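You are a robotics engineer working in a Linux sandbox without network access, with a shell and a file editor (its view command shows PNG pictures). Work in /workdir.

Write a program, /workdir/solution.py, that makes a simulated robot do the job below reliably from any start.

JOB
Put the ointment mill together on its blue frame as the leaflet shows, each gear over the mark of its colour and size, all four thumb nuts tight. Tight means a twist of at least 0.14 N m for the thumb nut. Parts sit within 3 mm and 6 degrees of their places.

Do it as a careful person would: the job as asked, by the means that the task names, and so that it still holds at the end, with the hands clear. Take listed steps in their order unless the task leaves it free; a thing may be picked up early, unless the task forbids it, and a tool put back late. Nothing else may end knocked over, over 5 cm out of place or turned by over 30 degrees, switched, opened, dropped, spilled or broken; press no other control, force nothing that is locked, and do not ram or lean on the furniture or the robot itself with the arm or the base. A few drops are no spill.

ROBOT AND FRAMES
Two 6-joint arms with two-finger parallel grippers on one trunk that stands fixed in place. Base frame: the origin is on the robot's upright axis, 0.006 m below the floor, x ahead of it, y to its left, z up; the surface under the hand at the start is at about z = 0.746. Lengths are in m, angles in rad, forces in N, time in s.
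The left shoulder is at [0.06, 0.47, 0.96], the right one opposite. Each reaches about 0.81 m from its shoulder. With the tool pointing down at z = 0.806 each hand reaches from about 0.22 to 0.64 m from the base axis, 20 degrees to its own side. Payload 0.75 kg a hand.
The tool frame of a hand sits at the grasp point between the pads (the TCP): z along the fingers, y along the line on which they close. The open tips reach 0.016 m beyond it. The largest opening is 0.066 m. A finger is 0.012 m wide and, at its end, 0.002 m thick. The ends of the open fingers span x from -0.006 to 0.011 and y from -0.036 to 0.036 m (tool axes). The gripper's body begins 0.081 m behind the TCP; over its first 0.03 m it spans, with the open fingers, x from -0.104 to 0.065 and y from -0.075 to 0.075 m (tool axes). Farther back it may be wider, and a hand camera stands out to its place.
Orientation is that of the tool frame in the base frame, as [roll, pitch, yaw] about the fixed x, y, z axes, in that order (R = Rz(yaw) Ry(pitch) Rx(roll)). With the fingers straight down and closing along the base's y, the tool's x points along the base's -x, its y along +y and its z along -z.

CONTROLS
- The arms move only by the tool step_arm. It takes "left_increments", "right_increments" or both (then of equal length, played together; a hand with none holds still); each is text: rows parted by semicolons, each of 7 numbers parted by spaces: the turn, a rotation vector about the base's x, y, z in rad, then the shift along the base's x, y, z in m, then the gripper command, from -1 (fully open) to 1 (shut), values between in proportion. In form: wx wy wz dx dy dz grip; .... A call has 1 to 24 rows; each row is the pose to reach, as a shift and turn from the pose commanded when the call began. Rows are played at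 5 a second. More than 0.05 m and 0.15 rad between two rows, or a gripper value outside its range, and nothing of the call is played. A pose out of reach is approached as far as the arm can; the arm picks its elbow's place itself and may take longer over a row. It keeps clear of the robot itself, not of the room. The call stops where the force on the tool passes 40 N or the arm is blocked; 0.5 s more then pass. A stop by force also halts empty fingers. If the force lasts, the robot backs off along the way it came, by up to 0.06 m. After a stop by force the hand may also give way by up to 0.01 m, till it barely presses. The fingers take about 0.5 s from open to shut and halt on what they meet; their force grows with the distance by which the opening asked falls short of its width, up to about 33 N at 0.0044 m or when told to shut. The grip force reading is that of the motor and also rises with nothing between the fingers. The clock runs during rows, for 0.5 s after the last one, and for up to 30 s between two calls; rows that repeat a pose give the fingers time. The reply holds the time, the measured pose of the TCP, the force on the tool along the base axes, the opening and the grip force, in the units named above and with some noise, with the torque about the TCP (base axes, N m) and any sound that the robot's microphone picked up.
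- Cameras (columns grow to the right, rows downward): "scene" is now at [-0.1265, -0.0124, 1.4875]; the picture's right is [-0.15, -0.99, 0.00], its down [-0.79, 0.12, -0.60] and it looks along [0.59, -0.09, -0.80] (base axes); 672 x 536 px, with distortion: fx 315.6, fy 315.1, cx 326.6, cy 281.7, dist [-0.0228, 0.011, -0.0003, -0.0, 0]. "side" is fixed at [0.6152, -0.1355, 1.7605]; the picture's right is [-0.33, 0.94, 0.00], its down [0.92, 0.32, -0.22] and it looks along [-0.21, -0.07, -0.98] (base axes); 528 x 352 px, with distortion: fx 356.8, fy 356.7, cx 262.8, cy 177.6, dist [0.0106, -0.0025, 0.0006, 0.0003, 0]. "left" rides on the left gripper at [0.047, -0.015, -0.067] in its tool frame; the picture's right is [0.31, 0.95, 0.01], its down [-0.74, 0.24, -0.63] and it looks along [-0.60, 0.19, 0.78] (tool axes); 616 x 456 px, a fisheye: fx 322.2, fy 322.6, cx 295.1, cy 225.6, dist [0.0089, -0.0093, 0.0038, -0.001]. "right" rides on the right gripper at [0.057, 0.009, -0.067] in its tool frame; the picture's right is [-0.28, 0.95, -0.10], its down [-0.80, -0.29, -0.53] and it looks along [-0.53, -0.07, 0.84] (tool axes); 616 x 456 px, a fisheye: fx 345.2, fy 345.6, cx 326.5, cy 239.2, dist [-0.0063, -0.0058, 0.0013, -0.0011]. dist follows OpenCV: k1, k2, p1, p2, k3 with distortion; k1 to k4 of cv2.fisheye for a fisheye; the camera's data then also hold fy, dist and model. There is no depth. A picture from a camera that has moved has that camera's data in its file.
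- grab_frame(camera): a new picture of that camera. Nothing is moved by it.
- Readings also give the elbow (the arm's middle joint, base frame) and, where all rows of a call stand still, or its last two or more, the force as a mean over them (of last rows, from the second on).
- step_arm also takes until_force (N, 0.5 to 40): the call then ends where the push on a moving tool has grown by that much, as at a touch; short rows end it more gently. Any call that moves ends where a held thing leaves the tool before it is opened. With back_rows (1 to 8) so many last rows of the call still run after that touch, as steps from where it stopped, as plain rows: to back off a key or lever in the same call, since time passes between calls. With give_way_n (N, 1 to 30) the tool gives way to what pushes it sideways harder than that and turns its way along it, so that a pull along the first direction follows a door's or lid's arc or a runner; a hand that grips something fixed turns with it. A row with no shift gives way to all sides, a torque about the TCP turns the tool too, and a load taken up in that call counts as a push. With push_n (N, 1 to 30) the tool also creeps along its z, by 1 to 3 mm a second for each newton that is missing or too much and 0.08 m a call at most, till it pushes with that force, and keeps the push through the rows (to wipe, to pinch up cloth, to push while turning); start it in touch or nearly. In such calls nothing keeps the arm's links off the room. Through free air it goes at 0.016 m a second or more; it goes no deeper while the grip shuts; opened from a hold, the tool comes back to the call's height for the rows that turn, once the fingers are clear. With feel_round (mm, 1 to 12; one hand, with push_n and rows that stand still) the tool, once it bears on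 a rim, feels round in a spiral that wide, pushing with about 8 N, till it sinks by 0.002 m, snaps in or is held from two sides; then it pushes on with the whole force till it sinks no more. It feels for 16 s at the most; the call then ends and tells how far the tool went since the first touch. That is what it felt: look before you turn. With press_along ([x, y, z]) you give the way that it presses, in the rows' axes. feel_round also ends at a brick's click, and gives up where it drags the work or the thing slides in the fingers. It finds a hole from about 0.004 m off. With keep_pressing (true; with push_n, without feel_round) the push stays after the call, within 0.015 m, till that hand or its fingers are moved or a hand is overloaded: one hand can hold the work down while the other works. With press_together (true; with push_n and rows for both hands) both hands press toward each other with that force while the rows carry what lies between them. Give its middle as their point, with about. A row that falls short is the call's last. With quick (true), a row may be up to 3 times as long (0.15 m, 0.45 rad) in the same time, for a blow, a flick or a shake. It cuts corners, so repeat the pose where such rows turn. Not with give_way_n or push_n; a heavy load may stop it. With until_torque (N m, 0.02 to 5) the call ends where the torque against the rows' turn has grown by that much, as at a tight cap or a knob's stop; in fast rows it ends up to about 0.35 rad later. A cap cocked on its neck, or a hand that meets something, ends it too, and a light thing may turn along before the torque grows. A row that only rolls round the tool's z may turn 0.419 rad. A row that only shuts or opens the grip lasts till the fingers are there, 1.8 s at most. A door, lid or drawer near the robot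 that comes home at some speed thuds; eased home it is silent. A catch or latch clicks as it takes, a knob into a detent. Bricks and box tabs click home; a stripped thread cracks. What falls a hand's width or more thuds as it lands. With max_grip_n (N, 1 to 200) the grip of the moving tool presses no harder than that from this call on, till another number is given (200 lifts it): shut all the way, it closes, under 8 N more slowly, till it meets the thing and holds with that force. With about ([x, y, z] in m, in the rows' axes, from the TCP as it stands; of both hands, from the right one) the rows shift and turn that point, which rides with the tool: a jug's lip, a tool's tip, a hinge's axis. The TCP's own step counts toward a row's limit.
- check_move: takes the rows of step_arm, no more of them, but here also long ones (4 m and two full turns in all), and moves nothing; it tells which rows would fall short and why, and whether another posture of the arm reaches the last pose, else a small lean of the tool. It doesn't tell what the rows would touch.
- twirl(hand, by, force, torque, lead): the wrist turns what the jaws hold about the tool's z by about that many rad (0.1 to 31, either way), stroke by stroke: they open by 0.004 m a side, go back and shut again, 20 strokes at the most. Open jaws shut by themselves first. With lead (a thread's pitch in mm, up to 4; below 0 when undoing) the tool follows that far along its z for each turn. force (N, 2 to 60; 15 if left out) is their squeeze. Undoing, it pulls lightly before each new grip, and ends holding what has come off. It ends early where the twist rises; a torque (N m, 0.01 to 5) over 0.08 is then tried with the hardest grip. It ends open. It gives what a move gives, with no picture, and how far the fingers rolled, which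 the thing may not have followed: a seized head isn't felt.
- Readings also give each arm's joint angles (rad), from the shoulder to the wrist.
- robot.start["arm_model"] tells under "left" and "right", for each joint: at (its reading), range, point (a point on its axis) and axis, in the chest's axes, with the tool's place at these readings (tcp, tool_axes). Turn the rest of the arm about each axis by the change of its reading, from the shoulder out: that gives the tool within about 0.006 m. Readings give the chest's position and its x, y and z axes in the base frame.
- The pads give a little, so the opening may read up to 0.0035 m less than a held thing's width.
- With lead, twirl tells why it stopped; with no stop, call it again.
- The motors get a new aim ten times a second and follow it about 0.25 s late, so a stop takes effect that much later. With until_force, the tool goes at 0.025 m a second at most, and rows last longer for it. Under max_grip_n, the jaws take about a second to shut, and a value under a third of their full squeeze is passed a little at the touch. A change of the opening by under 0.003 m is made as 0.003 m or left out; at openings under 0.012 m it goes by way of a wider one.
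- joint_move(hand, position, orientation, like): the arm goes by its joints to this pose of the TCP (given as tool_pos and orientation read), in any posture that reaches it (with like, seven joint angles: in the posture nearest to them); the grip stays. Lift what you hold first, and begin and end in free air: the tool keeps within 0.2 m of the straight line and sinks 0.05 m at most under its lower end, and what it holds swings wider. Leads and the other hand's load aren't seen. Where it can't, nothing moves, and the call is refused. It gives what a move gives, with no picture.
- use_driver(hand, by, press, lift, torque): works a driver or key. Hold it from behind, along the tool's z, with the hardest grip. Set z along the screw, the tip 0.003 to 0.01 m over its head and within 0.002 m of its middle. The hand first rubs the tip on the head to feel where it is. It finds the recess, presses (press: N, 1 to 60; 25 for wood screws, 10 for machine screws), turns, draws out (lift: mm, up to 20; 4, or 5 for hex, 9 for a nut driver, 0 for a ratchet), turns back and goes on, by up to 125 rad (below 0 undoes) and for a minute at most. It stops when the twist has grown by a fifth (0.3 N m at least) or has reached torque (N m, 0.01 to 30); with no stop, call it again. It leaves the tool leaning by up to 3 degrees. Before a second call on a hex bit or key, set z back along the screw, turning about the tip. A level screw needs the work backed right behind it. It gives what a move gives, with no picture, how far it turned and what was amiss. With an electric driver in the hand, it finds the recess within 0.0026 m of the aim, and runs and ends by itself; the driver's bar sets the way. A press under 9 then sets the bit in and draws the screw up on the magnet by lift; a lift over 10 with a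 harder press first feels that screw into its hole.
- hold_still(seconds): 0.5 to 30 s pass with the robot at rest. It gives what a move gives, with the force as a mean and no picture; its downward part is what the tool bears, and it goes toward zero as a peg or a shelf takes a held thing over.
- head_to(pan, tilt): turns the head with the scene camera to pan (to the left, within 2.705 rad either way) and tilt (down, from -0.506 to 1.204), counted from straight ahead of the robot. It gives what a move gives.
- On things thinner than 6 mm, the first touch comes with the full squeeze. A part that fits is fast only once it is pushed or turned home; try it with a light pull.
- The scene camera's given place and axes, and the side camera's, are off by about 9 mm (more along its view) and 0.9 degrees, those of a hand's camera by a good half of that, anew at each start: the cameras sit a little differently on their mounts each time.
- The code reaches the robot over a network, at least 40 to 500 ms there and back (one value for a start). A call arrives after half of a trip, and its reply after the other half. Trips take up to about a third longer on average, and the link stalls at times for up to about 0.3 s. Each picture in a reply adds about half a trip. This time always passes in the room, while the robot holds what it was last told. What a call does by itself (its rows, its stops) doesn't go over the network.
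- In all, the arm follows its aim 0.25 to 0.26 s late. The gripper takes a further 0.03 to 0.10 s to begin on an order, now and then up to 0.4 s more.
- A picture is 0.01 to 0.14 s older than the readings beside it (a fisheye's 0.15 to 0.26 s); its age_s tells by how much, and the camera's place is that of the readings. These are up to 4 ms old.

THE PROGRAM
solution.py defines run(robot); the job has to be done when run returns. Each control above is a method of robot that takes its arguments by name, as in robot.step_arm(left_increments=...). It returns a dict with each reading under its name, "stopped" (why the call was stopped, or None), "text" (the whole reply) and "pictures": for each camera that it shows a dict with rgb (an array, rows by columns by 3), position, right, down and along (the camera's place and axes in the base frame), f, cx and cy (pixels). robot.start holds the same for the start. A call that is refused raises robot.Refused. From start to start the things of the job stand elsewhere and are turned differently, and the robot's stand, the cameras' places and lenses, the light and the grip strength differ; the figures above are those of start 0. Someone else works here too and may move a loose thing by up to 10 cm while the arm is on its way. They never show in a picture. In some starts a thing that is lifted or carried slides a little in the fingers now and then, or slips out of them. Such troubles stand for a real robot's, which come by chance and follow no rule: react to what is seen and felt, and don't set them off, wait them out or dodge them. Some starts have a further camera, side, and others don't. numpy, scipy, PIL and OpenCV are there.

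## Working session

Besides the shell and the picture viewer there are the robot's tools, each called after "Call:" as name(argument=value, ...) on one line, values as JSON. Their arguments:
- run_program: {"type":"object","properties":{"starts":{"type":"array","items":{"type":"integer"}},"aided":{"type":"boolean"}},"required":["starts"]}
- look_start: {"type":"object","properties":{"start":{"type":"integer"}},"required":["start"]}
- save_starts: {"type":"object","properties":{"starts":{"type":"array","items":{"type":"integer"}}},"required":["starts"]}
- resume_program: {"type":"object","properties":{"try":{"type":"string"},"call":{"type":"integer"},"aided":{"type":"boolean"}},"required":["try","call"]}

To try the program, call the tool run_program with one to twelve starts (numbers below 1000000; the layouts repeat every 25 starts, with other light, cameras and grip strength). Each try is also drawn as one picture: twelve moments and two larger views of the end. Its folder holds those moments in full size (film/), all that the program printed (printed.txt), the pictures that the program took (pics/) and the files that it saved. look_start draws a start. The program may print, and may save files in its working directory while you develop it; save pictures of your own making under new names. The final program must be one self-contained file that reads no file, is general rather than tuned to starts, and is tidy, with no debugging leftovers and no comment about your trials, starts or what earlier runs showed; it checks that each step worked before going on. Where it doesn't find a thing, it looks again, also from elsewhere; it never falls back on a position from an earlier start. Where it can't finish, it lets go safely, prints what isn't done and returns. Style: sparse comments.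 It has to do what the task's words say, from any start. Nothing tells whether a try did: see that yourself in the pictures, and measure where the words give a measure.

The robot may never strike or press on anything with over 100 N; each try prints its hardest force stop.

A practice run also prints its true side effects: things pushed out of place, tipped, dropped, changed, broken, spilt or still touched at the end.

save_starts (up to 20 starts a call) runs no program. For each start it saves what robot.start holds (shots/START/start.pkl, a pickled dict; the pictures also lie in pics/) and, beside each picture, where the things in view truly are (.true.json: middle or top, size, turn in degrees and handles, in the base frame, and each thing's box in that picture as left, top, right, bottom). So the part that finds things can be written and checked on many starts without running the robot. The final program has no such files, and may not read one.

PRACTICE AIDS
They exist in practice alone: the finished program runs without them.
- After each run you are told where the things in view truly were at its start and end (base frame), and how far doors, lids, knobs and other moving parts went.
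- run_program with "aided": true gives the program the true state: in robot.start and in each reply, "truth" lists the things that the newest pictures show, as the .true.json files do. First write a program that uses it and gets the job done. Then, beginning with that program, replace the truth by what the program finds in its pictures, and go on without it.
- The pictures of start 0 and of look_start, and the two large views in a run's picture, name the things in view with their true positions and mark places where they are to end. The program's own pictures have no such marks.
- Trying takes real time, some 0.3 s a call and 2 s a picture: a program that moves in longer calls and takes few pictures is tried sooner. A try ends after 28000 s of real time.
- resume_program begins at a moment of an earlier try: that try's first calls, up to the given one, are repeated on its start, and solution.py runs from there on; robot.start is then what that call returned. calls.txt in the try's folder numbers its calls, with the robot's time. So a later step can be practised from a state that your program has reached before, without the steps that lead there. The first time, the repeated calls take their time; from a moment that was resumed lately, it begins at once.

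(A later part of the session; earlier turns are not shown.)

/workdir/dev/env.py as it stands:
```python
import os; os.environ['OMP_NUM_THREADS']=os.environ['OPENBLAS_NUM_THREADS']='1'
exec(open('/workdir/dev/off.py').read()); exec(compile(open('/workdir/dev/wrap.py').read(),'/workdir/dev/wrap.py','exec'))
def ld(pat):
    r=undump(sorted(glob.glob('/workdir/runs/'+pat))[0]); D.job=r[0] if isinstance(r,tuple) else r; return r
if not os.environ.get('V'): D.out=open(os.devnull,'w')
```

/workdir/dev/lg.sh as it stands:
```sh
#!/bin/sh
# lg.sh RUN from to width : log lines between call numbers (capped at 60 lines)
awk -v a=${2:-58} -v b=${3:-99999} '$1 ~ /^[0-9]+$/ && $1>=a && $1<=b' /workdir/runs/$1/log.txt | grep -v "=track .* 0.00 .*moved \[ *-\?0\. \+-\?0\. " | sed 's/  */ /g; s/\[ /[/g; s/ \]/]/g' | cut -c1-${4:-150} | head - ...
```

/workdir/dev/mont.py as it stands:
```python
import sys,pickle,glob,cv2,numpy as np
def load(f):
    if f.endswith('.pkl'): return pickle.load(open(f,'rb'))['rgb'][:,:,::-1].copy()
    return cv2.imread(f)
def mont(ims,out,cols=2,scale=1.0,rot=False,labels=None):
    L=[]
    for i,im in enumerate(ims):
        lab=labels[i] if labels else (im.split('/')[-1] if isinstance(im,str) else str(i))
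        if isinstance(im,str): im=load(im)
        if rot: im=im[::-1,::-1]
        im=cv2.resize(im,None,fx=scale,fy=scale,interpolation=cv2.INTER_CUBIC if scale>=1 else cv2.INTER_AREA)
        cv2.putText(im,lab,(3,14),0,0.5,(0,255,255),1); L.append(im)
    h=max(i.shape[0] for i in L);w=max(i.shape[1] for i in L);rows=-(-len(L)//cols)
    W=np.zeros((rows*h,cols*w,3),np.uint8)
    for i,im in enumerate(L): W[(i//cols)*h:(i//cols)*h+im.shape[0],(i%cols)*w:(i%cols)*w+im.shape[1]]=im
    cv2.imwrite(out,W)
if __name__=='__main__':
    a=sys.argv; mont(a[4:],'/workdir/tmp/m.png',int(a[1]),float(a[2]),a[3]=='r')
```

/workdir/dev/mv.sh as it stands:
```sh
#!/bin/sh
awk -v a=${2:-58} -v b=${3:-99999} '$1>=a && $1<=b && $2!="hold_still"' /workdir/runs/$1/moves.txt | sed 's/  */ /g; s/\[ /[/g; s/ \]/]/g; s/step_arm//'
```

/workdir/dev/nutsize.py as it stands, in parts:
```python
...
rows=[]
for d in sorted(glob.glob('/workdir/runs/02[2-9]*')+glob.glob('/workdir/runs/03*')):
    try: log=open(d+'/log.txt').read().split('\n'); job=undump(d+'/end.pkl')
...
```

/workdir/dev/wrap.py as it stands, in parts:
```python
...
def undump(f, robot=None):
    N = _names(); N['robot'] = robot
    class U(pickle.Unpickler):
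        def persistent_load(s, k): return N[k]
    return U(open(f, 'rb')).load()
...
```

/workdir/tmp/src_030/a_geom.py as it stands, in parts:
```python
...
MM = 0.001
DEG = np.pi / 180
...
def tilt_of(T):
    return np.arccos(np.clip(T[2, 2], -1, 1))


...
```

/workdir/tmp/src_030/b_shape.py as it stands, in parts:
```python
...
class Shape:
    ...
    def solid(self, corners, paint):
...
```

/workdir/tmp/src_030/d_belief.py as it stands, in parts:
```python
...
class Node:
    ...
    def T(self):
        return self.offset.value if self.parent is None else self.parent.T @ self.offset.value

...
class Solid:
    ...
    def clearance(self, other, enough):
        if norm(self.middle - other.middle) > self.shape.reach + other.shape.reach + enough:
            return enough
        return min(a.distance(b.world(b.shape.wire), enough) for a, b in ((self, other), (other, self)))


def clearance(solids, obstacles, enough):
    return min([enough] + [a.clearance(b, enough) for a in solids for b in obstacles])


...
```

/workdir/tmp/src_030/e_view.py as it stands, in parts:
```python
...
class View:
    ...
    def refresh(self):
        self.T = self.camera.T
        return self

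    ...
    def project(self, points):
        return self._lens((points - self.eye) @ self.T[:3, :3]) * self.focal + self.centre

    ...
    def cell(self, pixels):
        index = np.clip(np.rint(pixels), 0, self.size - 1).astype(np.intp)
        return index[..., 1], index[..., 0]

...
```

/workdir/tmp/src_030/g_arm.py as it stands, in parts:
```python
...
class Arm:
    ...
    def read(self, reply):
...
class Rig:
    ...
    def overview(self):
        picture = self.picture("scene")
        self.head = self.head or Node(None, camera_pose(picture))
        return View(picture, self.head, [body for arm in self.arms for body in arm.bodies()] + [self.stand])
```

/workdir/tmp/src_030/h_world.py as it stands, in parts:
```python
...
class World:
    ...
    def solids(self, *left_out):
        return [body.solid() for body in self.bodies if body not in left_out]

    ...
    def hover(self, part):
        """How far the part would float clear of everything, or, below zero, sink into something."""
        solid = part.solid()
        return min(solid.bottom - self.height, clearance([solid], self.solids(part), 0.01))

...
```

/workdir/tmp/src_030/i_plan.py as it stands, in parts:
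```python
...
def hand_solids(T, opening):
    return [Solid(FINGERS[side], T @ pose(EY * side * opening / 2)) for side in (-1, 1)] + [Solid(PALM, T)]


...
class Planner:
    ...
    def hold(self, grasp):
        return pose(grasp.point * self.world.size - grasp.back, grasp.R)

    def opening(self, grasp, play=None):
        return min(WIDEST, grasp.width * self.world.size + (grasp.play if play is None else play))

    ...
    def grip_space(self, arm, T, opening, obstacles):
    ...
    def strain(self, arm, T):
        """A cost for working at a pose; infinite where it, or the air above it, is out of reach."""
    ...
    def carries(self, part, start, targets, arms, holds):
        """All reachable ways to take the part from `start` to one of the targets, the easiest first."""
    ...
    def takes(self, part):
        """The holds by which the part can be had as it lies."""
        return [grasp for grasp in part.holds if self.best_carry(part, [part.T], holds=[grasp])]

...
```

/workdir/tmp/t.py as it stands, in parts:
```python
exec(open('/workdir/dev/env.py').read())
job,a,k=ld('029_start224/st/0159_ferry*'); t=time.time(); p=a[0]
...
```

```bash
cd /workdir && dev/lg.sh 030_start231 60 121 150 70 | grep -v "best_carry\|=track [a-z ]* 0.00\|=find" | tail -42; dev/mv.sh 030_start231 106 119 | cut -c1-170; ls runs/030_start231/ov | sed -n 18,34p | tr '\n' ' '
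```

```text
 69 144 =settle True 1 [0.6 -0.5 1. 0.1 0.3 -0.1] b [3 -22 -1 -1 -3 1] q3 1.01
 69 144 =settle True 0 [0.6 -0.5 1. 0.1 0.3 -0.1] b [3 -22 -1 -1 -3 1] q3 1.01
 70 146 =set_grip left 0.00 22.40
 73 148 =track thumb nut 0.59 ['0.64/63'] moved [-0.6 0.6 0.9 -0.7 -0.4 0.] 
 73 148 set_down thumb nut [320. 65.7 740.7]@0
 74 151 =travel left [321.2 64.3 779.1]@-70 [-2.3 1.9 6.4 0.6 0.5 -0.1]
 76 152 =track thumb nut 0.60 ['0.65/62'] moved [-0.1 -0.1 0.1 -0.6 -0.2 0.] 
 77 153 =settle True 1 [0.5 1.2 1.8 -0.4 -0. 0.2] b [1 -20 -7 2 -3 -2] q3 1.28
 83 160 =sink 6 [1.8 -1.7 1.5 -0.8 -0.4 0.1] Fz 8.90
 83 160 release thumb nut . [321.8 64. 740.7]@0
 85 162 =set_grip left 36.99 37.10
 88 165 =track thumb nut 0.61 ['0.67/64', 'p1.00', '0.41/83', 'p1.00'] moved [1. 0.1 0.6 -0. -0. 0.] 
 88 165 =ferry thumb nut <left c0.0 lean0 drop0>
 88 165 put_aside thumb nut <left c0.0 lean0 drop0>
 88 165 pick thumb nut <left c0.0 lean0 drop0>
 88 165 reach_for thumb nut <left c0.0 lean0 drop0>
 89 167 =travel left [461.6 120.2 809.2]@0 [-2.3 3.8 5.1 0.6 0.7 -0.1]
 91 168 =track thumb nut 0.72 ['0.79/63', 'p1.00', '0.37/82', 'p1.00'] moved [0.3 -0.1 0.3 -0. -0. 0.] 
 94 172 =settle True 3 [-0.3 -0.6 0.8 0.7 0.5 -0.] b [-1 -20 -2 1 -2 0] q3 0.97
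 96 173 =track thumb nut 0.63 ['0.69/64', 'p1.00', '0.41/84', 'p0.92'] moved [-0.3 0.4 0.4 -0. -0. 0.] 
 97 175 =settle True 1 [-0.4 -0.4 1.4 0.6 0.4 -0.] b [-1 -18 -5 1 0 0] q3 0.98
 98 176 =settle False 1 [-1.2 0.4 -0.9 0.8 0.7 -0.] b [-1 -18 -6 2 -1 0] q3 0.98
 99 177 =settle True 1 [-0.5 -0.1 0.1 0.7 0.6 -0.] b [-1 -18 -5 2 -3 0] q3 0.98
 99 177 =settle True 0 [-0.5 -0.1 0.1 0.7 0.6 -0.] b [-1 -18 -5 2 -3 0] q3 0.98
 100 178 =set_grip left 0.00 22.80
 103 181 =track thumb nut 0.57 ['0.62/64'] moved [0.3 -0.3 0.3 -0.4 -0.9 -0.] 
 103 181 set_down thumb nut [480. 245.7 740.7]@-0
 104 184 =travel left [480.4 245.6 778.8]@-20 [-1.9 1.5 4.6 0.5 0.6 0.2]
 106 185 =track thumb nut 0.58 ['0.63/64'] moved [0. -0. 0. -0. 0. 0.] 
 108 187 =settle True 2 [-0.4 -0.2 0.7 0.1 0.1 -0.3] b [-1 -22 -5 -2 1 1] q3 1.30
 115 194 =sink 7 [0.2 -0.8 0.7 0.3 0.2 -0.3] Fz 11.20
 115 194 release thumb nut . [480.2 244.9 740.7]@-0
 117 196 !! step_arm heard: thud
 117 196 =set_grip left 36.99 36.70
 118 198 !! step_arm heard: thud
 120 199 TROUBLE sight the thumb nut is not where it was
 120 199 recover the thumb nut is not where it was
 120 199 let_go left
 120 199 let_go right
 120 199 regain thumb nut
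 120 199 search_table thumb nut
 121 202 =travel left [382.8 305.9 995.2]@-30 [-0.8 -0.8 -2.8 0.8 1.3 -0.2]
107  l [486.2 243.2 776.4] F[0.1 -0.5 3.6] tz-0.06 q6 -0.07 o22.7/30 d[-7.9 -11.5 -6.3 3. -3.2 -11.5 1000.]
108  l [484.3 243.9 772.5] F[-5.4 2.8 2.3] tz0.01 q6 -0.07 o22.7/30 d[3.1 3.4 4.7 -0.8 0.7 -1.8 1000.]
109  l [485.8 243.3 769.9] F[0.8 0.2 4.5] tz0.02 q6 -0.07 o22.7/30 d[2.2 -3.4 1.1 0.6 0.2 -4.1 1000.]
110  l [484. 244.3 766.2] F[-2.2 0.8 3.2] tz0.05 q6 -0.05 o22.7/30 d[0.4 6.7 3. -1.1 0.1 -2.9 1000.]
111  l [485.3 242.9 763.5] F[1.6 -0.1 3.8] tz-0.02 q6 -0.06 o22.7/30 d[-0.7 -4.6 -6.6 0.7 -0.3 -4.3 1000.]
112  l [484.1 243.6 760.6] F[-8.8 4.3 5.4] tz0.04 q6 -0.06 o22.7/30 d[1.4 4.6 5.2 -0.2 1.6 -2.2 1000.]
113  l [484.5 243.4 760.5] F[-10.5 5.9 10.] tz0.02 q6 -0.06 o22.7/30 d[-0.5 -1.7 -0.7 0.7 -0. -2.3 1000.]
114  l [484.8 243.3 760.6] F[-3.9 2. 9.4] tz0.02 q6 -0.06 o22.7/30 d[1.1 2. 0.5 0.2 0.2 -1.1 1000.]
115  l [484.9 243.3 760.6] F[-9.7 3.4 11.2] tz0.04 q6 -0.06 o22.7/31 d[0.2 0.5 0.5 -0. 0.3 -0.9 1000.]
116  l [485. 243.2 761.4] F[-7.1 3.6 -0.6] tz-0.03 q6 -0.06 o22.7/30 d[-7.8 -14.4 -7.4 1.9 -4. 12.6 1000.]
117  l [485.7 242. 761.5] F[4.8 -1.6 -0.5] tz-0.04 q6 -0.06 o36.7/0 d[0. 0. 0. 0. 0. 0. -120.9]
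118  l [484.7 242.7 800.] F[1.9 -0.8 -6.8] tz0.06 q6 -0.07 o36.7/0 d[-11.6 -17.8 3.2 4.1 -2. 48.3 -120.9]
0061_left.jpg 0066_left.jpg 0073_left.jpg 0076_left.jpg 0088_left.jpg 0091_left.jpg 0096_left.jpg 0103_left.jpg 0106_left.jpg 0120_left.jpg 0123_left.jpg 0126_left.jpg 0130_left.jpg 0133_left.jpg 0136_left.jpg 0139_left.jpg 0142_left.jpg 
```

```bash
cd /workdir && dev/lg.sh 030_start233 690 735 150 50 | grep -v "best_carry"; dev/mv.sh 030_start233 720 734 | cut -c1-170
```

```text
 690 958 =settle True 1 [-0.1 0.9 -0.5 1. 0.1 0.2] b [3 -19 -7 1 -4 5] q3 0.89
 693 959 =follow_mill True ['0.85/1235'] [-0.1 -0.1 0.1 -0. -0. -0.] [-0. 0. -0.1 -0. -0. -0.] 
 693 959 =track thumb nut 0.69 ['0.73/121'] moved [0.1 0. -0. 0.2 -0.1 0.] 
 698 965 =settle False 5 [0.5 0.4 -2. 0.7 0.3 -0.1] b [0 -23 -9 -2 1 -2] q3 0.89
 703 970 =sink 5 [0.3 -0.2 0.8 0.7 0.7 0.2] Fz 3.60
 706 971 =follow_mill True ['0.86/1167'] [0.1 -0.1 -0.1 0. 0. -0.] [0.1 0. 0. 0. -0. -0.] 
 706 971 =track thumb nut 0.67 ['0.71/121'] moved [0.1 0.2 -0.1 -0.7 -1.1 0.1] 
 706 971 misfit thumb nut 0.32 [0.3 0.1 0.8 0.1 -0.4 0.3]
 706 971 release thumb nut frame [415.2 38.3 874.5]@-26
 708 974 =set_grip left 38.83 38.70
 712 978 =follow_mill True ['0.85/1326'] [-0.2 0. 0.1 0. -0. -0.] [-0.1 -0. 0. 0. -0. -0.] 
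 712 978 =track thumb nut 0.75 ['0.79/139'] moved [0.4 -0.2 0.8 0.6 0. 0.] 
 712 978 misfit thumb nut 0.34 [0.4 -0. 0.8 0.5 0.3 0.]
 712 978 tighten thumb nut
 713 981 =travel right [330. -450. 1060.]@0 [1.3 1.7 -0.5 -0. 0.8 0.2]
 714 984 =travel left [415.2 38.2 930.4]@-99 [-3.4 5.1 4.6 0.7 0.7 0.1]
 716 985 =follow_mill True ['0.83/920'] [0.1 -0.3 -0.2 -0. 0. -0.1] 
 718 988 =settle True 2 [0.5 -0.5 -0.3 0.5 0.7 0.1] b [0 -21 -6 -1 0 0] q3 0.57
 719 989 =settle False 1 [-0.2 -0.1 -0.2 0.6 0.8 0.1] b [0 -21 -6 -1 -1 1] q3 0.60
 723 994 =settle False 4 [0.1 -0.2 -3.2 0.7 0.8 0.3] b [0 -26 -4 -1 -2 2] q3 0.63
 724 995 =settle True 1 [0.5 -0.4 -1.6 0.3 0.5 -0.1] b [0 -26 -7 0 1 0] q3 0.64
 725 996 screw_down thumb nut <left c0.6 lean0 drop0> . 0.8683
 728 1000 =set_grip left 0.00 24.30
 730 1005 !! step_arm heard: thud
 730 1005 =set_grip left 39.83 40.20
 732 1010 =set_grip left 0.00 0.00
 732 1010 TROUBLE screw_down the thumb nut is not where it was
 732 1010 recover the thumb nut is not where it was
 732 1010 let_go left
 733 1011 =set_grip left 33.83 33.90
 734 1016 let_go right
 734 1016 regain thumb nut
720  l [417.9 35.8 899.] F[6. -7.1 2.5] tz-0.02 q6 -0.42 o38.7/0 d[-0.5 -4.6 0.2 0.6 0.1 -8.9 -206.9]
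721  l [417.7 36.4 893.6] F[-7.9 9.5 0.7] tz0.05 q6 -0.43 o38.7/0 d[9.8 12.8 -0.8 -0.5 -0.1 -7.2 -206.9]
722  l [417.4 36.4 892.4] F[8.8 -11.1 -2.9] tz0.00 q6 -0.43 o38.7/0 d[-22.8 -19.1 5.7 1. -1. 15.6 -206.9]
723  l [417.6 36.2 892.6] F[6.9 -9.4 -3.6] tz0.01 q6 -0.42 o38.7/0 d[-0.8 -1.2 0.9 -0.1 -0.1 1.4 -206.9]
724  l [418.1 36. 894.3] F[9.4 -11.2 -3.4] tz0.02 q6 -0.43 o38.7/0 d[-2.3 -3.2 -6.3 0.2 -0.2 1.2 -206.9]
725  l [417.3 36.4 891.1] F[9.9 -11.1 -0.7] tz0.02 q6 -0.43 o38.7/0 d[9.1 7.8 0.8 -0.2 0.5 -8.2 -206.9]
726  l [417. 36.5 892.1] F[5.3 -6.6 -1.7] tz0.03 q6 2.88 o38.7/0 d[-18.3 184.8 3310.2 0. 0. 0. -206.9]
727  l [417.3 35.9 894.4] F[-3.6 3.2 -4.5] tz-0.01 q6 2.89 o38.7/0 d[-0. -0. -0.3 0.4 -0. 2.7 -206.9]
728  l [417.9 36.8 894.9] F[-2.3 3.5 0.] tz0.02 q6 2.89 o24.3/33 d[0. 0. 0. 0. 0. 0. 1000.]
729  l [417.8 35.3 898.2] F[8.8 -9.8 0.9] tz-0.02 q6 -2.89 o24.3/33 d[31.9 -322.7 -5780.3 0. 0. 0. 1000.]
730  l [417.9 35. 896.9] F[11.2 -13.7 1.2] tz0.01 q6 -2.90 o40.2/0 d[0. 0. 0. 0. 0. 0. -206.9]
731  l [417.4 35.9 896.7] F[0.5 -0.7 -1.3] tz0.00 q6 2.88 o40.2/0 d[-31.9 322.8 5780.9 0. 0. 0. -206.9]
732  l [417.6 35.7 896.7] F[7. -8.4 0.1] tz0.02 q6 2.89 o0.0/23 d[0. 0. 0. 0. 0. 0. 1000.]
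733  l [417.6 35.7 896.7] F[4.1 -6.1 -0.1] tz-0.01 q6 2.89 o33.9/0 d[0. 0. 0. 0. 0. 0. -25.1]
734  l [418. 35. 939.2] F[-1.8 2.3 -3.6] tz-0.04 q6 2.89 o33.9/0 d[-7.8 -7.1 -2.8 -0.8 0.1 45.3 -25.1]
```

```bash
cd /workdir && ls runs/030_start231/ov | head -3; python3 dev/mont.py 2 0.65 n runs/030_start231/ov/*scene* runs/030_start231/ov/0103_* runs/030_start231/ov/0106_* runs/030_start231/ov/0120_*
```

```text
0007_scene.jpg
0010_left.jpg
0013_left.jpg
```

View /workdir/tmp/m.png

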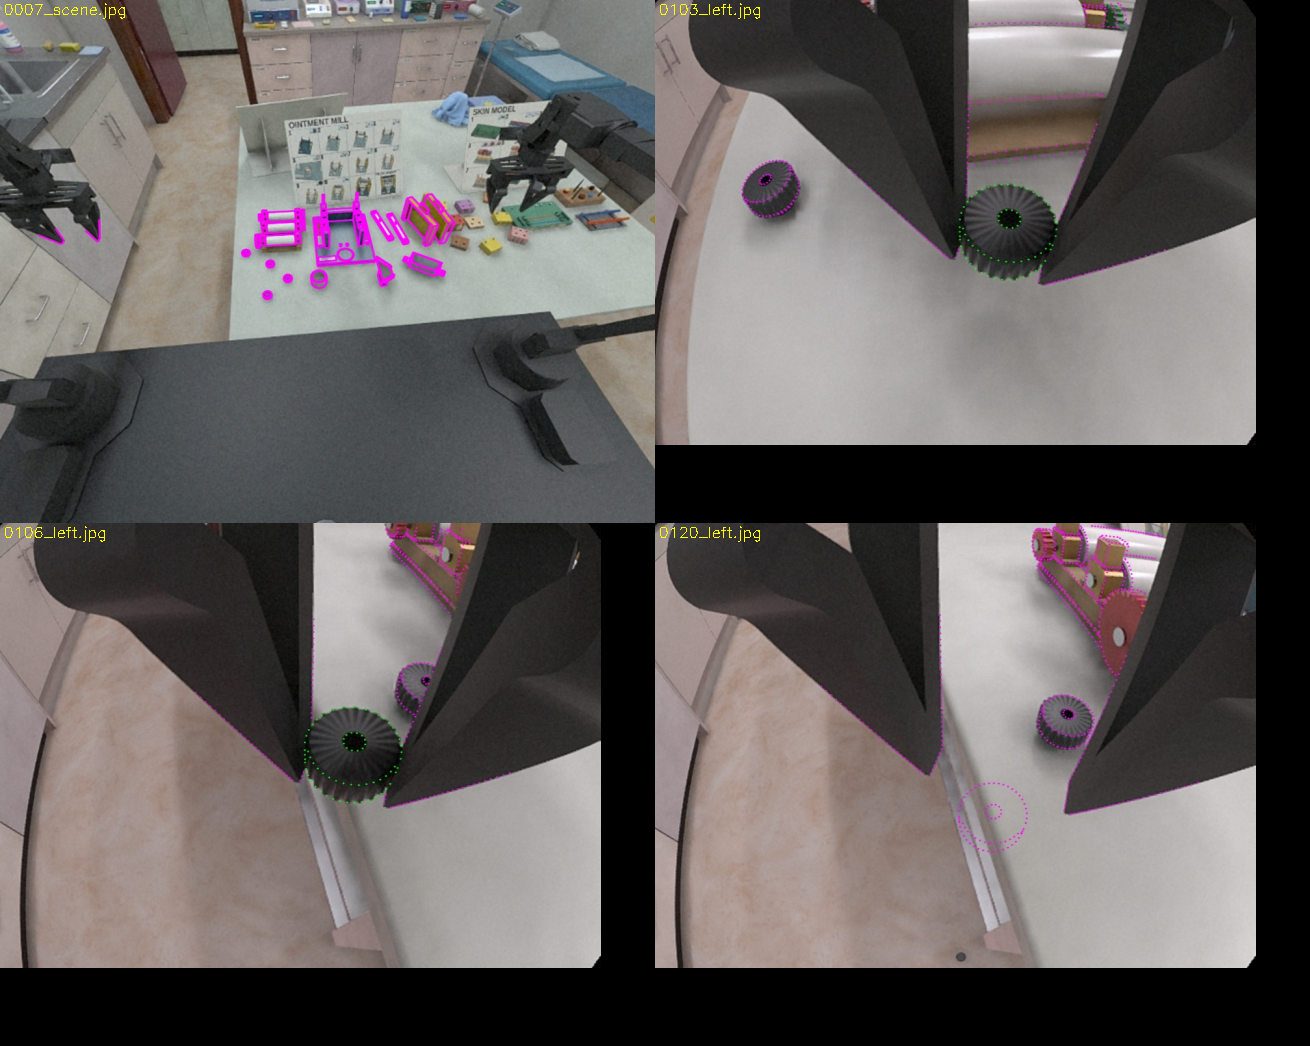

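```bash
cd /workdir && cat > dev/bare.py <<'E'
exec(open('/workdir/dev/env.py').read())
tiles=[]
for d in sorted(glob.glob('/workdir/runs/02[789]*')+glob.glob('/workdir/runs/03*')):
    try: job=undump(sorted(glob.glob(d+'/ck_*'))[0])
    except Exception: continue
    w=job.world; v=w.overview.refresh()
    X,Y=np.meshgrid(np.arange(0.62,0.16,-0.003),np.arange(0.5,-0.5,-0.003),indexing='ij')
    P=np.c_[X.ravel(),Y.ravel(),np.full(X.size,w.height)]
    sm=cv2.GaussianBlur(v.rgb.astype(np.float32),(0,0),1)+1
    c=sm[v.cell(v.project(P))]; inner=(P[:,0]>.25)&(P[:,0]<.55)&(P[:,1]>w.sides[0])&(P[:,1]<w.sides[1]-.05)
    ref=np.median(c[inner],0); r=np.log(c/ref); tint=np.ptp(r,axis=1); br=r.mean(1)
    im=c.reshape(*X.shape,3)[:,:,::-1].copy()
    bad=(tint>0.07)|(abs(br)>0.45); im[bad.reshape(X.shape)]*=(0.5,0.5,1.3)
    j=int((0.5-w.sides[1])/0.003); im[:,j]=(255,0,0); tiles.append(np.clip(im,0,255).astype(np.uint8)); cv2.putText(tiles[-1],d[-3:],(2,12),0,.45,(0,255,255))
    fl=(P[:,1]>.46)&(P[:,0]>.3)&(P[:,0]<.4)
    print(d[-3:],'table',np.round(np.percentile(tint[inner],[30,50,60]),3)*100,'floor',np.round(np.percentile(tint[fl],[5,50]),3)*100,end=' | ')
while len(tiles)%4: tiles.append(tiles[0]*0)
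cv2.imwrite('/workdir/tmp/m.png',np.vstack([np.hstack(tiles[i:i+4]) for i in range(0,len(tiles),4)]))
E
python3 dev/bare.py
```

```text
203 table [0.3 0.5 0.7] floor [15.3 19.8] | 204 table [0.5 0.9 1.2] floor [18.5 23.4] | 205 table [0.7 1.1 1.4] floor [25.3 33.3] | 206 table [0.7 1.1 1.3] floor [21.5 24.6] | 207 table [0.4 0.7 1. ] floor [19.9 22.7] | 208 table [2.4 2.9 3.2] floor [17.5 21.6] | 209 table [0.6 1.  1.5] floor [18.2 20.7] | 210 table [0.8 1.3 1.8] floor [20.6 24.9] | 211 table [0.7 1.1 1.6] floor [19.1 22.6] | 212 table [2.7 3.2 3.9] floor [27.5 36.5] | 213 table [0.6 0.9 1.1] floor [18.  20.9] | 214 table [0.8 1.4 2.4] floor [26.7 31.2] | 215 table [0.7 1.1 1.5] floor [17.4 18.7] | 216 table [0.5 0.8 1.1] floor [18.4 21.9] | 217 table [0.6 1.1 1.8] floor [26.9 29.7] | 229 table [0.6 1.  1.4] floor [24.  29.1] | 218 table [1.6 2.3 2.9] floor [23.1 26.7] | 219 table [0.4 0.8 1.3] floor [26.3 29.6] | 220 table [0.9 1.4 1.8] floor [29.2 34.3] | 221 table [0.9 1.4 1.9] floor [20.2 26.6] | 222 table [0.8 1.3 1.7] floor [16.5 19.1] | 223 table [0.5 0.8 1.1] floor [21.9 25.9] | 224 table [0.5 0.9 1.2] floor [16.8 19.3] | 225 table [1.6 2.2 2.8] floor [18.1 21. ] | 224 table [0.5 0.9 1.2] floor [16.8 19.4] | 226 table [0.6 0.9 1.1] floor [15.7 20.4] | 227 table [0.5 0.7 0.8] floor [24.5 27.1] | 228 table [0.4 0.6 0.8] floor [23.4 27.1] | 230 table [0.5 0.8 1. ] floor [20.6 25. ] | 231 table [0.7 1.1 1.4] floor [22.1 24.9] | 232 table [0.6 0.9 1.2] floor [26.3 28.7] | 233 table [0.9 1.4 1.9] floor [17.1 20.5] | 
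```

View /workdir/tmp/m.png

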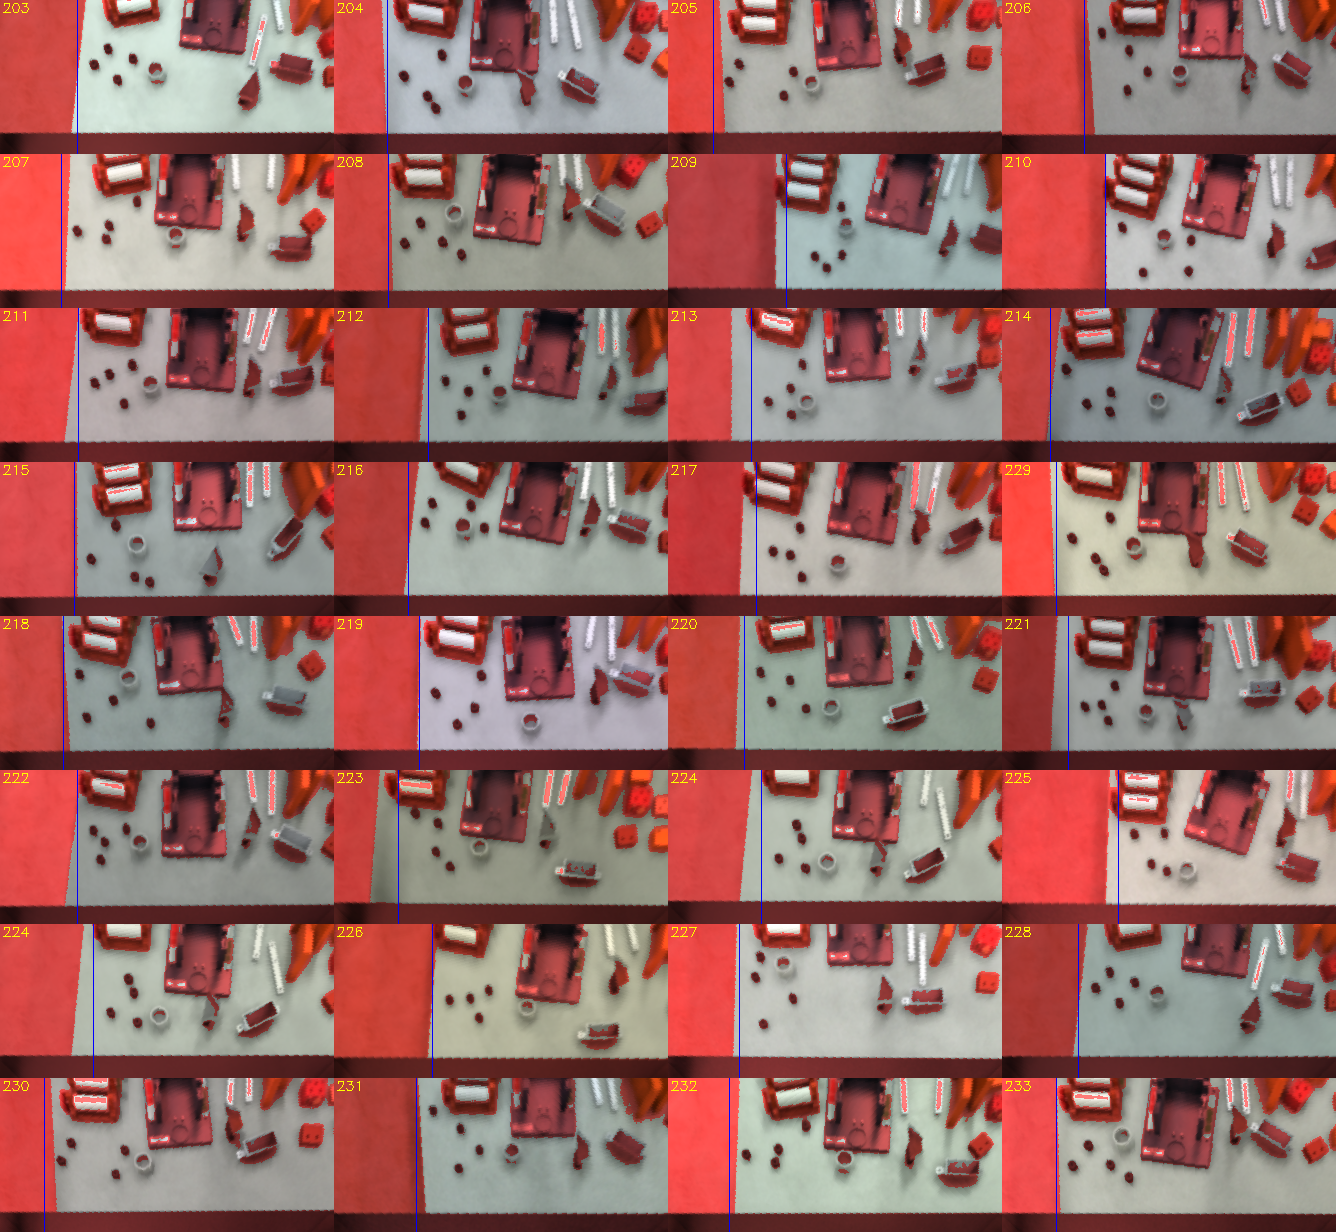

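```bash
cd /workdir && cat > dev/rise.py <<'E'
import re,glob,sys,numpy as np
np.set_printoptions(precision=1,suppress=True,linewidth=200)
R={}; G=[]
for d in sorted(sum((glob.glob('/workdir/runs/'+a+'*') for a in sys.argv[1:]),[])):
    log=open(d+'/log.txt').read().split('\n'); M={int(l.split()[0]):l for l in open(d+'/moves.txt')}
    z=lambda n: np.array(re.search(r'\[(.*?)\]',M[n])[1].split(),float)
    on=False
    for l in log:
        if ' screw_down' in l and 'TROUB' not in l: on=True; k=0; n0=int(l.split()[0])
        elif on and '=set_grip' in l:
            n=int(l.split()[0])
            if ' 0.00 ' in l: a=n
            else:
                dz=z(n-1)[2]-z(a)[2]; R.setdefault(k,[]).append((dz,z(a)[2]-z(n0)[2]))
                if k==0 and dz>1.2: print(d[-12:],a,'dz %.1f'%dz,'calls before',a-n0,[z(i)[2] for i in range(n0-1,n+1)])
                k+=1
        elif on and '!!' not in l: on=False; G.append(k)
for k,v in R.items(): v=np.array(v); print(k,len(v),np.percentile(v[:,0],[0,5,50,95,100]),np.percentile(v[:,1],[0,5,50,95,100]))
print(np.bincount(G))
E
python3 dev/rise.py "02[6-9]" 030; dev/lg.sh 030_start233 735 1010 150 5000 | grep "=find\|TROUBLE\|install\|put_aside\|set_down\|=relay" | head -30
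```

```text
/026_start20 851 dz 2.3 calls before 3 [np.float64(889.4), np.float64(889.4), np.float64(882.6), np.float64(885.1), np.float64(885.6), np.float64(887.9), np.float64(886.7)]
/026_start20 1085 dz 1.5 calls before 3 [np.float64(890.2), np.float64(890.0), np.float64(887.5), np.float64(887.3), np.float64(887.4), np.float64(888.9), np.float64(888.9)]
029_start222 1052 dz 1.8 calls before 3 [np.float64(887.4), np.float64(887.1), np.float64(882.6), np.float64(882.5), np.float64(884.9), np.float64(886.7), np.float64(886.7)]
030_start233 728 dz 3.3 calls before 3 [np.float64(894.3), np.float64(891.1), np.float64(892.1), np.float64(894.4), np.float64(894.9), np.float64(898.2), np.float64(896.9)]
0 144 [-1.8 -1.  -0.5  0.1  3.3] [-5.2 -2.7  0.   1.3  4.9]
1 143 [-1.1 -0.9 -0.5 -0.1  0.6] [-5.8 -2.9 -0.6  1.2  3. ]
2 143 [-1.1 -0.9 -0.5  0.   0.2] [-6.8 -3.1 -0.8  0.7  1.9]
3 143 [-1.6 -0.9 -0.5  0.   0.6] [-7.2 -4.2 -1.3  0.6  3.8]
4 143 [-1.3 -1.  -0.4  0.1  0.8] [-7.1 -4.3 -1.6  0.7  3.3]
5 143 [-1.2 -0.9 -0.5  0.1  1. ] [-9.  -4.4 -1.9 -0.2  2.7]
6 101 [-1.  -0.9 -0.3  0.1  1.3] [-6.4 -5.3 -2.3 -0.5  0.3]
7 52 [-0.9 -0.7 -0.2  0.3  0.6] [-7.1 -5.7 -2.7 -1.1 -0.2]
8 2 [-0.2 -0.2 -0.1 -0.1 -0.1] [-2.9 -2.8 -1.9 -1.  -0.9]
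[ 0  1  0  0  0  0 42 49 50  2]
 755 1055 =find thumb nut [493.3 6.8 749.8]@111
 755 1055 install thumb nut (-62,100,130.8000,0)
 869 1227 install thumb nut (62,-38,130.8000,0)
 988 1408 install thumb nut (-62,-38,130.8000,0)
 988 1408 =relay thumb nut <right c4.1 lean60 drop0>
 988 1408 put_aside thumb nut <right c4.1 lean60 drop0>
 992 1435 TROUBLE sight the thumb nut is not where it was
1004 1464 =find thumb nut [499.8 6.3 755.4]@147
1004 1464 install thumb nut (-62,-38,130.8000,0)
1004 1464 =relay thumb nut None
1004 1464 TROUBLE install the thumb nut is out of reach
```

```bash
cd /workdir && cat > tmp/t.py <<'E'
exec(open('/workdir/dev/env.py').read())
for n in ('0988','1004'):
    job,a,k=ld('030_start233/st/%s_relay*'%n); t=time.time(); p=a[0]; w=job.world; pl=job.plan
    print(tilt_of(p.T)/DEG,p.T[:3,2],p.solid().middle*1e3,w.hover(p)*1e3,w.height,w.rear,len(pl.takes(p)),time.time()-t)
    C=pl.carries(p,p.T,[p.T],job.arms,p.holds); seen=set()
    for c in C:
        if (id(c.grasp),c.arm) in seen: continue
        seen.add((id(c.grasp),c.arm)); T=p.T@pl.hold(c.grasp); o=pl.opening(c.grasp); s=pl.grip_space(c.arm,T,o,w.solids(p))
        if s>-0.001: print(c.arm.name,'%.1f'%pl.strain(c.arm,T),'space %.1f own %.1f'%(s*1e3,clearance(hand_solids(T,o),[p.solid()],MM)*1e3),T[:3,2],T[:3,1],c.grasp.R[:,2])
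    print(len(seen))
E
python3 tmp/t.py | cut -c1-150 | awk 'NR<14 || /^[0-9]/ {print; n=0; next} n++<12'; python3 dev/mont.py 2 0.6 n runs/030_start233/ov/0992_* runs/030_start233/ov/0997_* runs/030_start233/ov/1004_* runs/030_start233/ov/0755_*; ls runs/030_start233/ov | grep -A5 0992
```

```text
44.88401859963644 [-0.3  0.7  0.7] [491.2  12.  755.5] -0.03812278383763523 0.7442215214503111 0.7265424455281384 1 0.9003772735595703
left 0.3 space -0.6 own 1.0 [ 0.5 -0.2 -0.8] [ 0.8 -0.3  0.5] [ 0.3 -0.4 -0.9]
left 0.3 space -0.0 own 1.0 [ 0.6 -0.  -0.8] [ 0.8 -0.3  0.5] [ 0.4 -0.5 -0.8]
left 0.5 space -0.4 own 1.0 [ 0.5 -0.2 -0.8] [-0.8  0.3 -0.5] [ 0.3 -0.4 -0.9]
right 0.7 space -0.4 own 1.0 [ 0.6  0.3 -0.7] [-0.8  0.3 -0.5] [ 0.6 -0.7 -0.5]
left 0.6 space -0.9 own 1.0 [ 0.6 -0.  -0.8] [-0.8  0.3 -0.5] [ 0.4 -0.5 -0.8]
right 1.0 space -0.4 own 1.0 [ 0.6  0.3 -0.7] [ 0.8 -0.3  0.5] [ 0.6 -0.7 -0.5]
left 1.3 space -0.3 own 1.0 [ 0.3 -0.7 -0.7] [ 0.4  0.7 -0.5] [ 0.  0. -1.]
left 1.3 space -0.5 own 1.0 [ 0.3 -0.7 -0.7] [-0.8  0.3 -0.5] [ 0. -0. -1.]
left 1.5 space -0.5 own 1.0 [ 0.3 -0.7 -0.7] [ 0.8 -0.3  0.5] [ 0. -0. -1.]
left 1.5 space -0.3 own 1.0 [ 0.3 -0.7 -0.7] [-0.4 -0.7  0.5] [ 0.  0. -1.]
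right 1.4 space -0.9 own 1.0 [ 0.6 -0.  -0.8] [-0.8  0.3 -0.5] [ 0.4 -0.5 -0.8]
left 3.0 space -0.1 own 1.0 [-0.1 -0.4 -0.9] [ 0.7  0.6 -0.3] [ 0.4  0.2 -0.9]
right 3.5 space 2.8 own 1.0 [ 0.1  0.3 -1. ] [-1.  -0.2 -0.1] [ 0.9 -0.2 -0.5]
193
88.880596812809 [-0.8  0.5  0. ] [493.1  10.7 755.5] -1.6624025648473983 0.7442215214503111 0.7265424455281384 0 0.3261086940765381
right 0.3 space -0.1 own 1.0 [ 0.5  0.3 -0.8] [-0.5 -0.7 -0.5] [ 0.8 -0.5 -0.3]
left 0.3 space -0.1 own 1.0 [-0.1 -0.5 -0.8] [ 0.5  0.7 -0.5] [ 0.8  0.5 -0.3]
right 0.4 space -0.2 own 1.0 [ 0.   0.6 -0.8] [0.5 0.7 0.5] [ 0.8 -0.5  0.3]
right 0.4 space -0.1 own 1.0 [ 0.5  0.3 -0.8] [0.5 0.7 0.5] [ 0.8 -0.5 -0.3]
left 0.6 space -0.9 own 1.0 [ 0.6  0.1 -0.8] [0.5 0.7 0.5] [ 0.8 -0.4 -0.5]
left 0.6 space -1.0 own 1.0 [ 0.2 -0.6 -0.8] [ 0.5  0.7 -0.5] [ 0.8  0.4 -0.5]
right 0.5 space -0.2 own 1.0 [ 0.   0.6 -0.8] [-0.5 -0.7 -0.5] [ 0.8 -0.5  0.3]
right 0.5 space -0.9 own 1.0 [ 0.6  0.1 -0.8] [-0.5 -0.7 -0.5] [ 0.8 -0.4 -0.5]
left 0.7 space -0.9 own 1.0 [ 0.6  0.1 -0.8] [-0.5 -0.7 -0.5] [ 0.8 -0.4 -0.5]
left 0.8 space -1.0 own 1.0 [ 0.2 -0.6 -0.8] [-0.5 -0.7  0.5] [ 0.8  0.4 -0.5]
right 0.6 space -0.9 own 1.0 [ 0.6  0.1 -0.8] [0.5 0.7 0.5] [ 0.8 -0.4 -0.5]
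77
0992_right.jpg
0997_left.jpg
1000_left.jpg
1004_left.jpg
1007_left.jpg
1010_left.jpg
```

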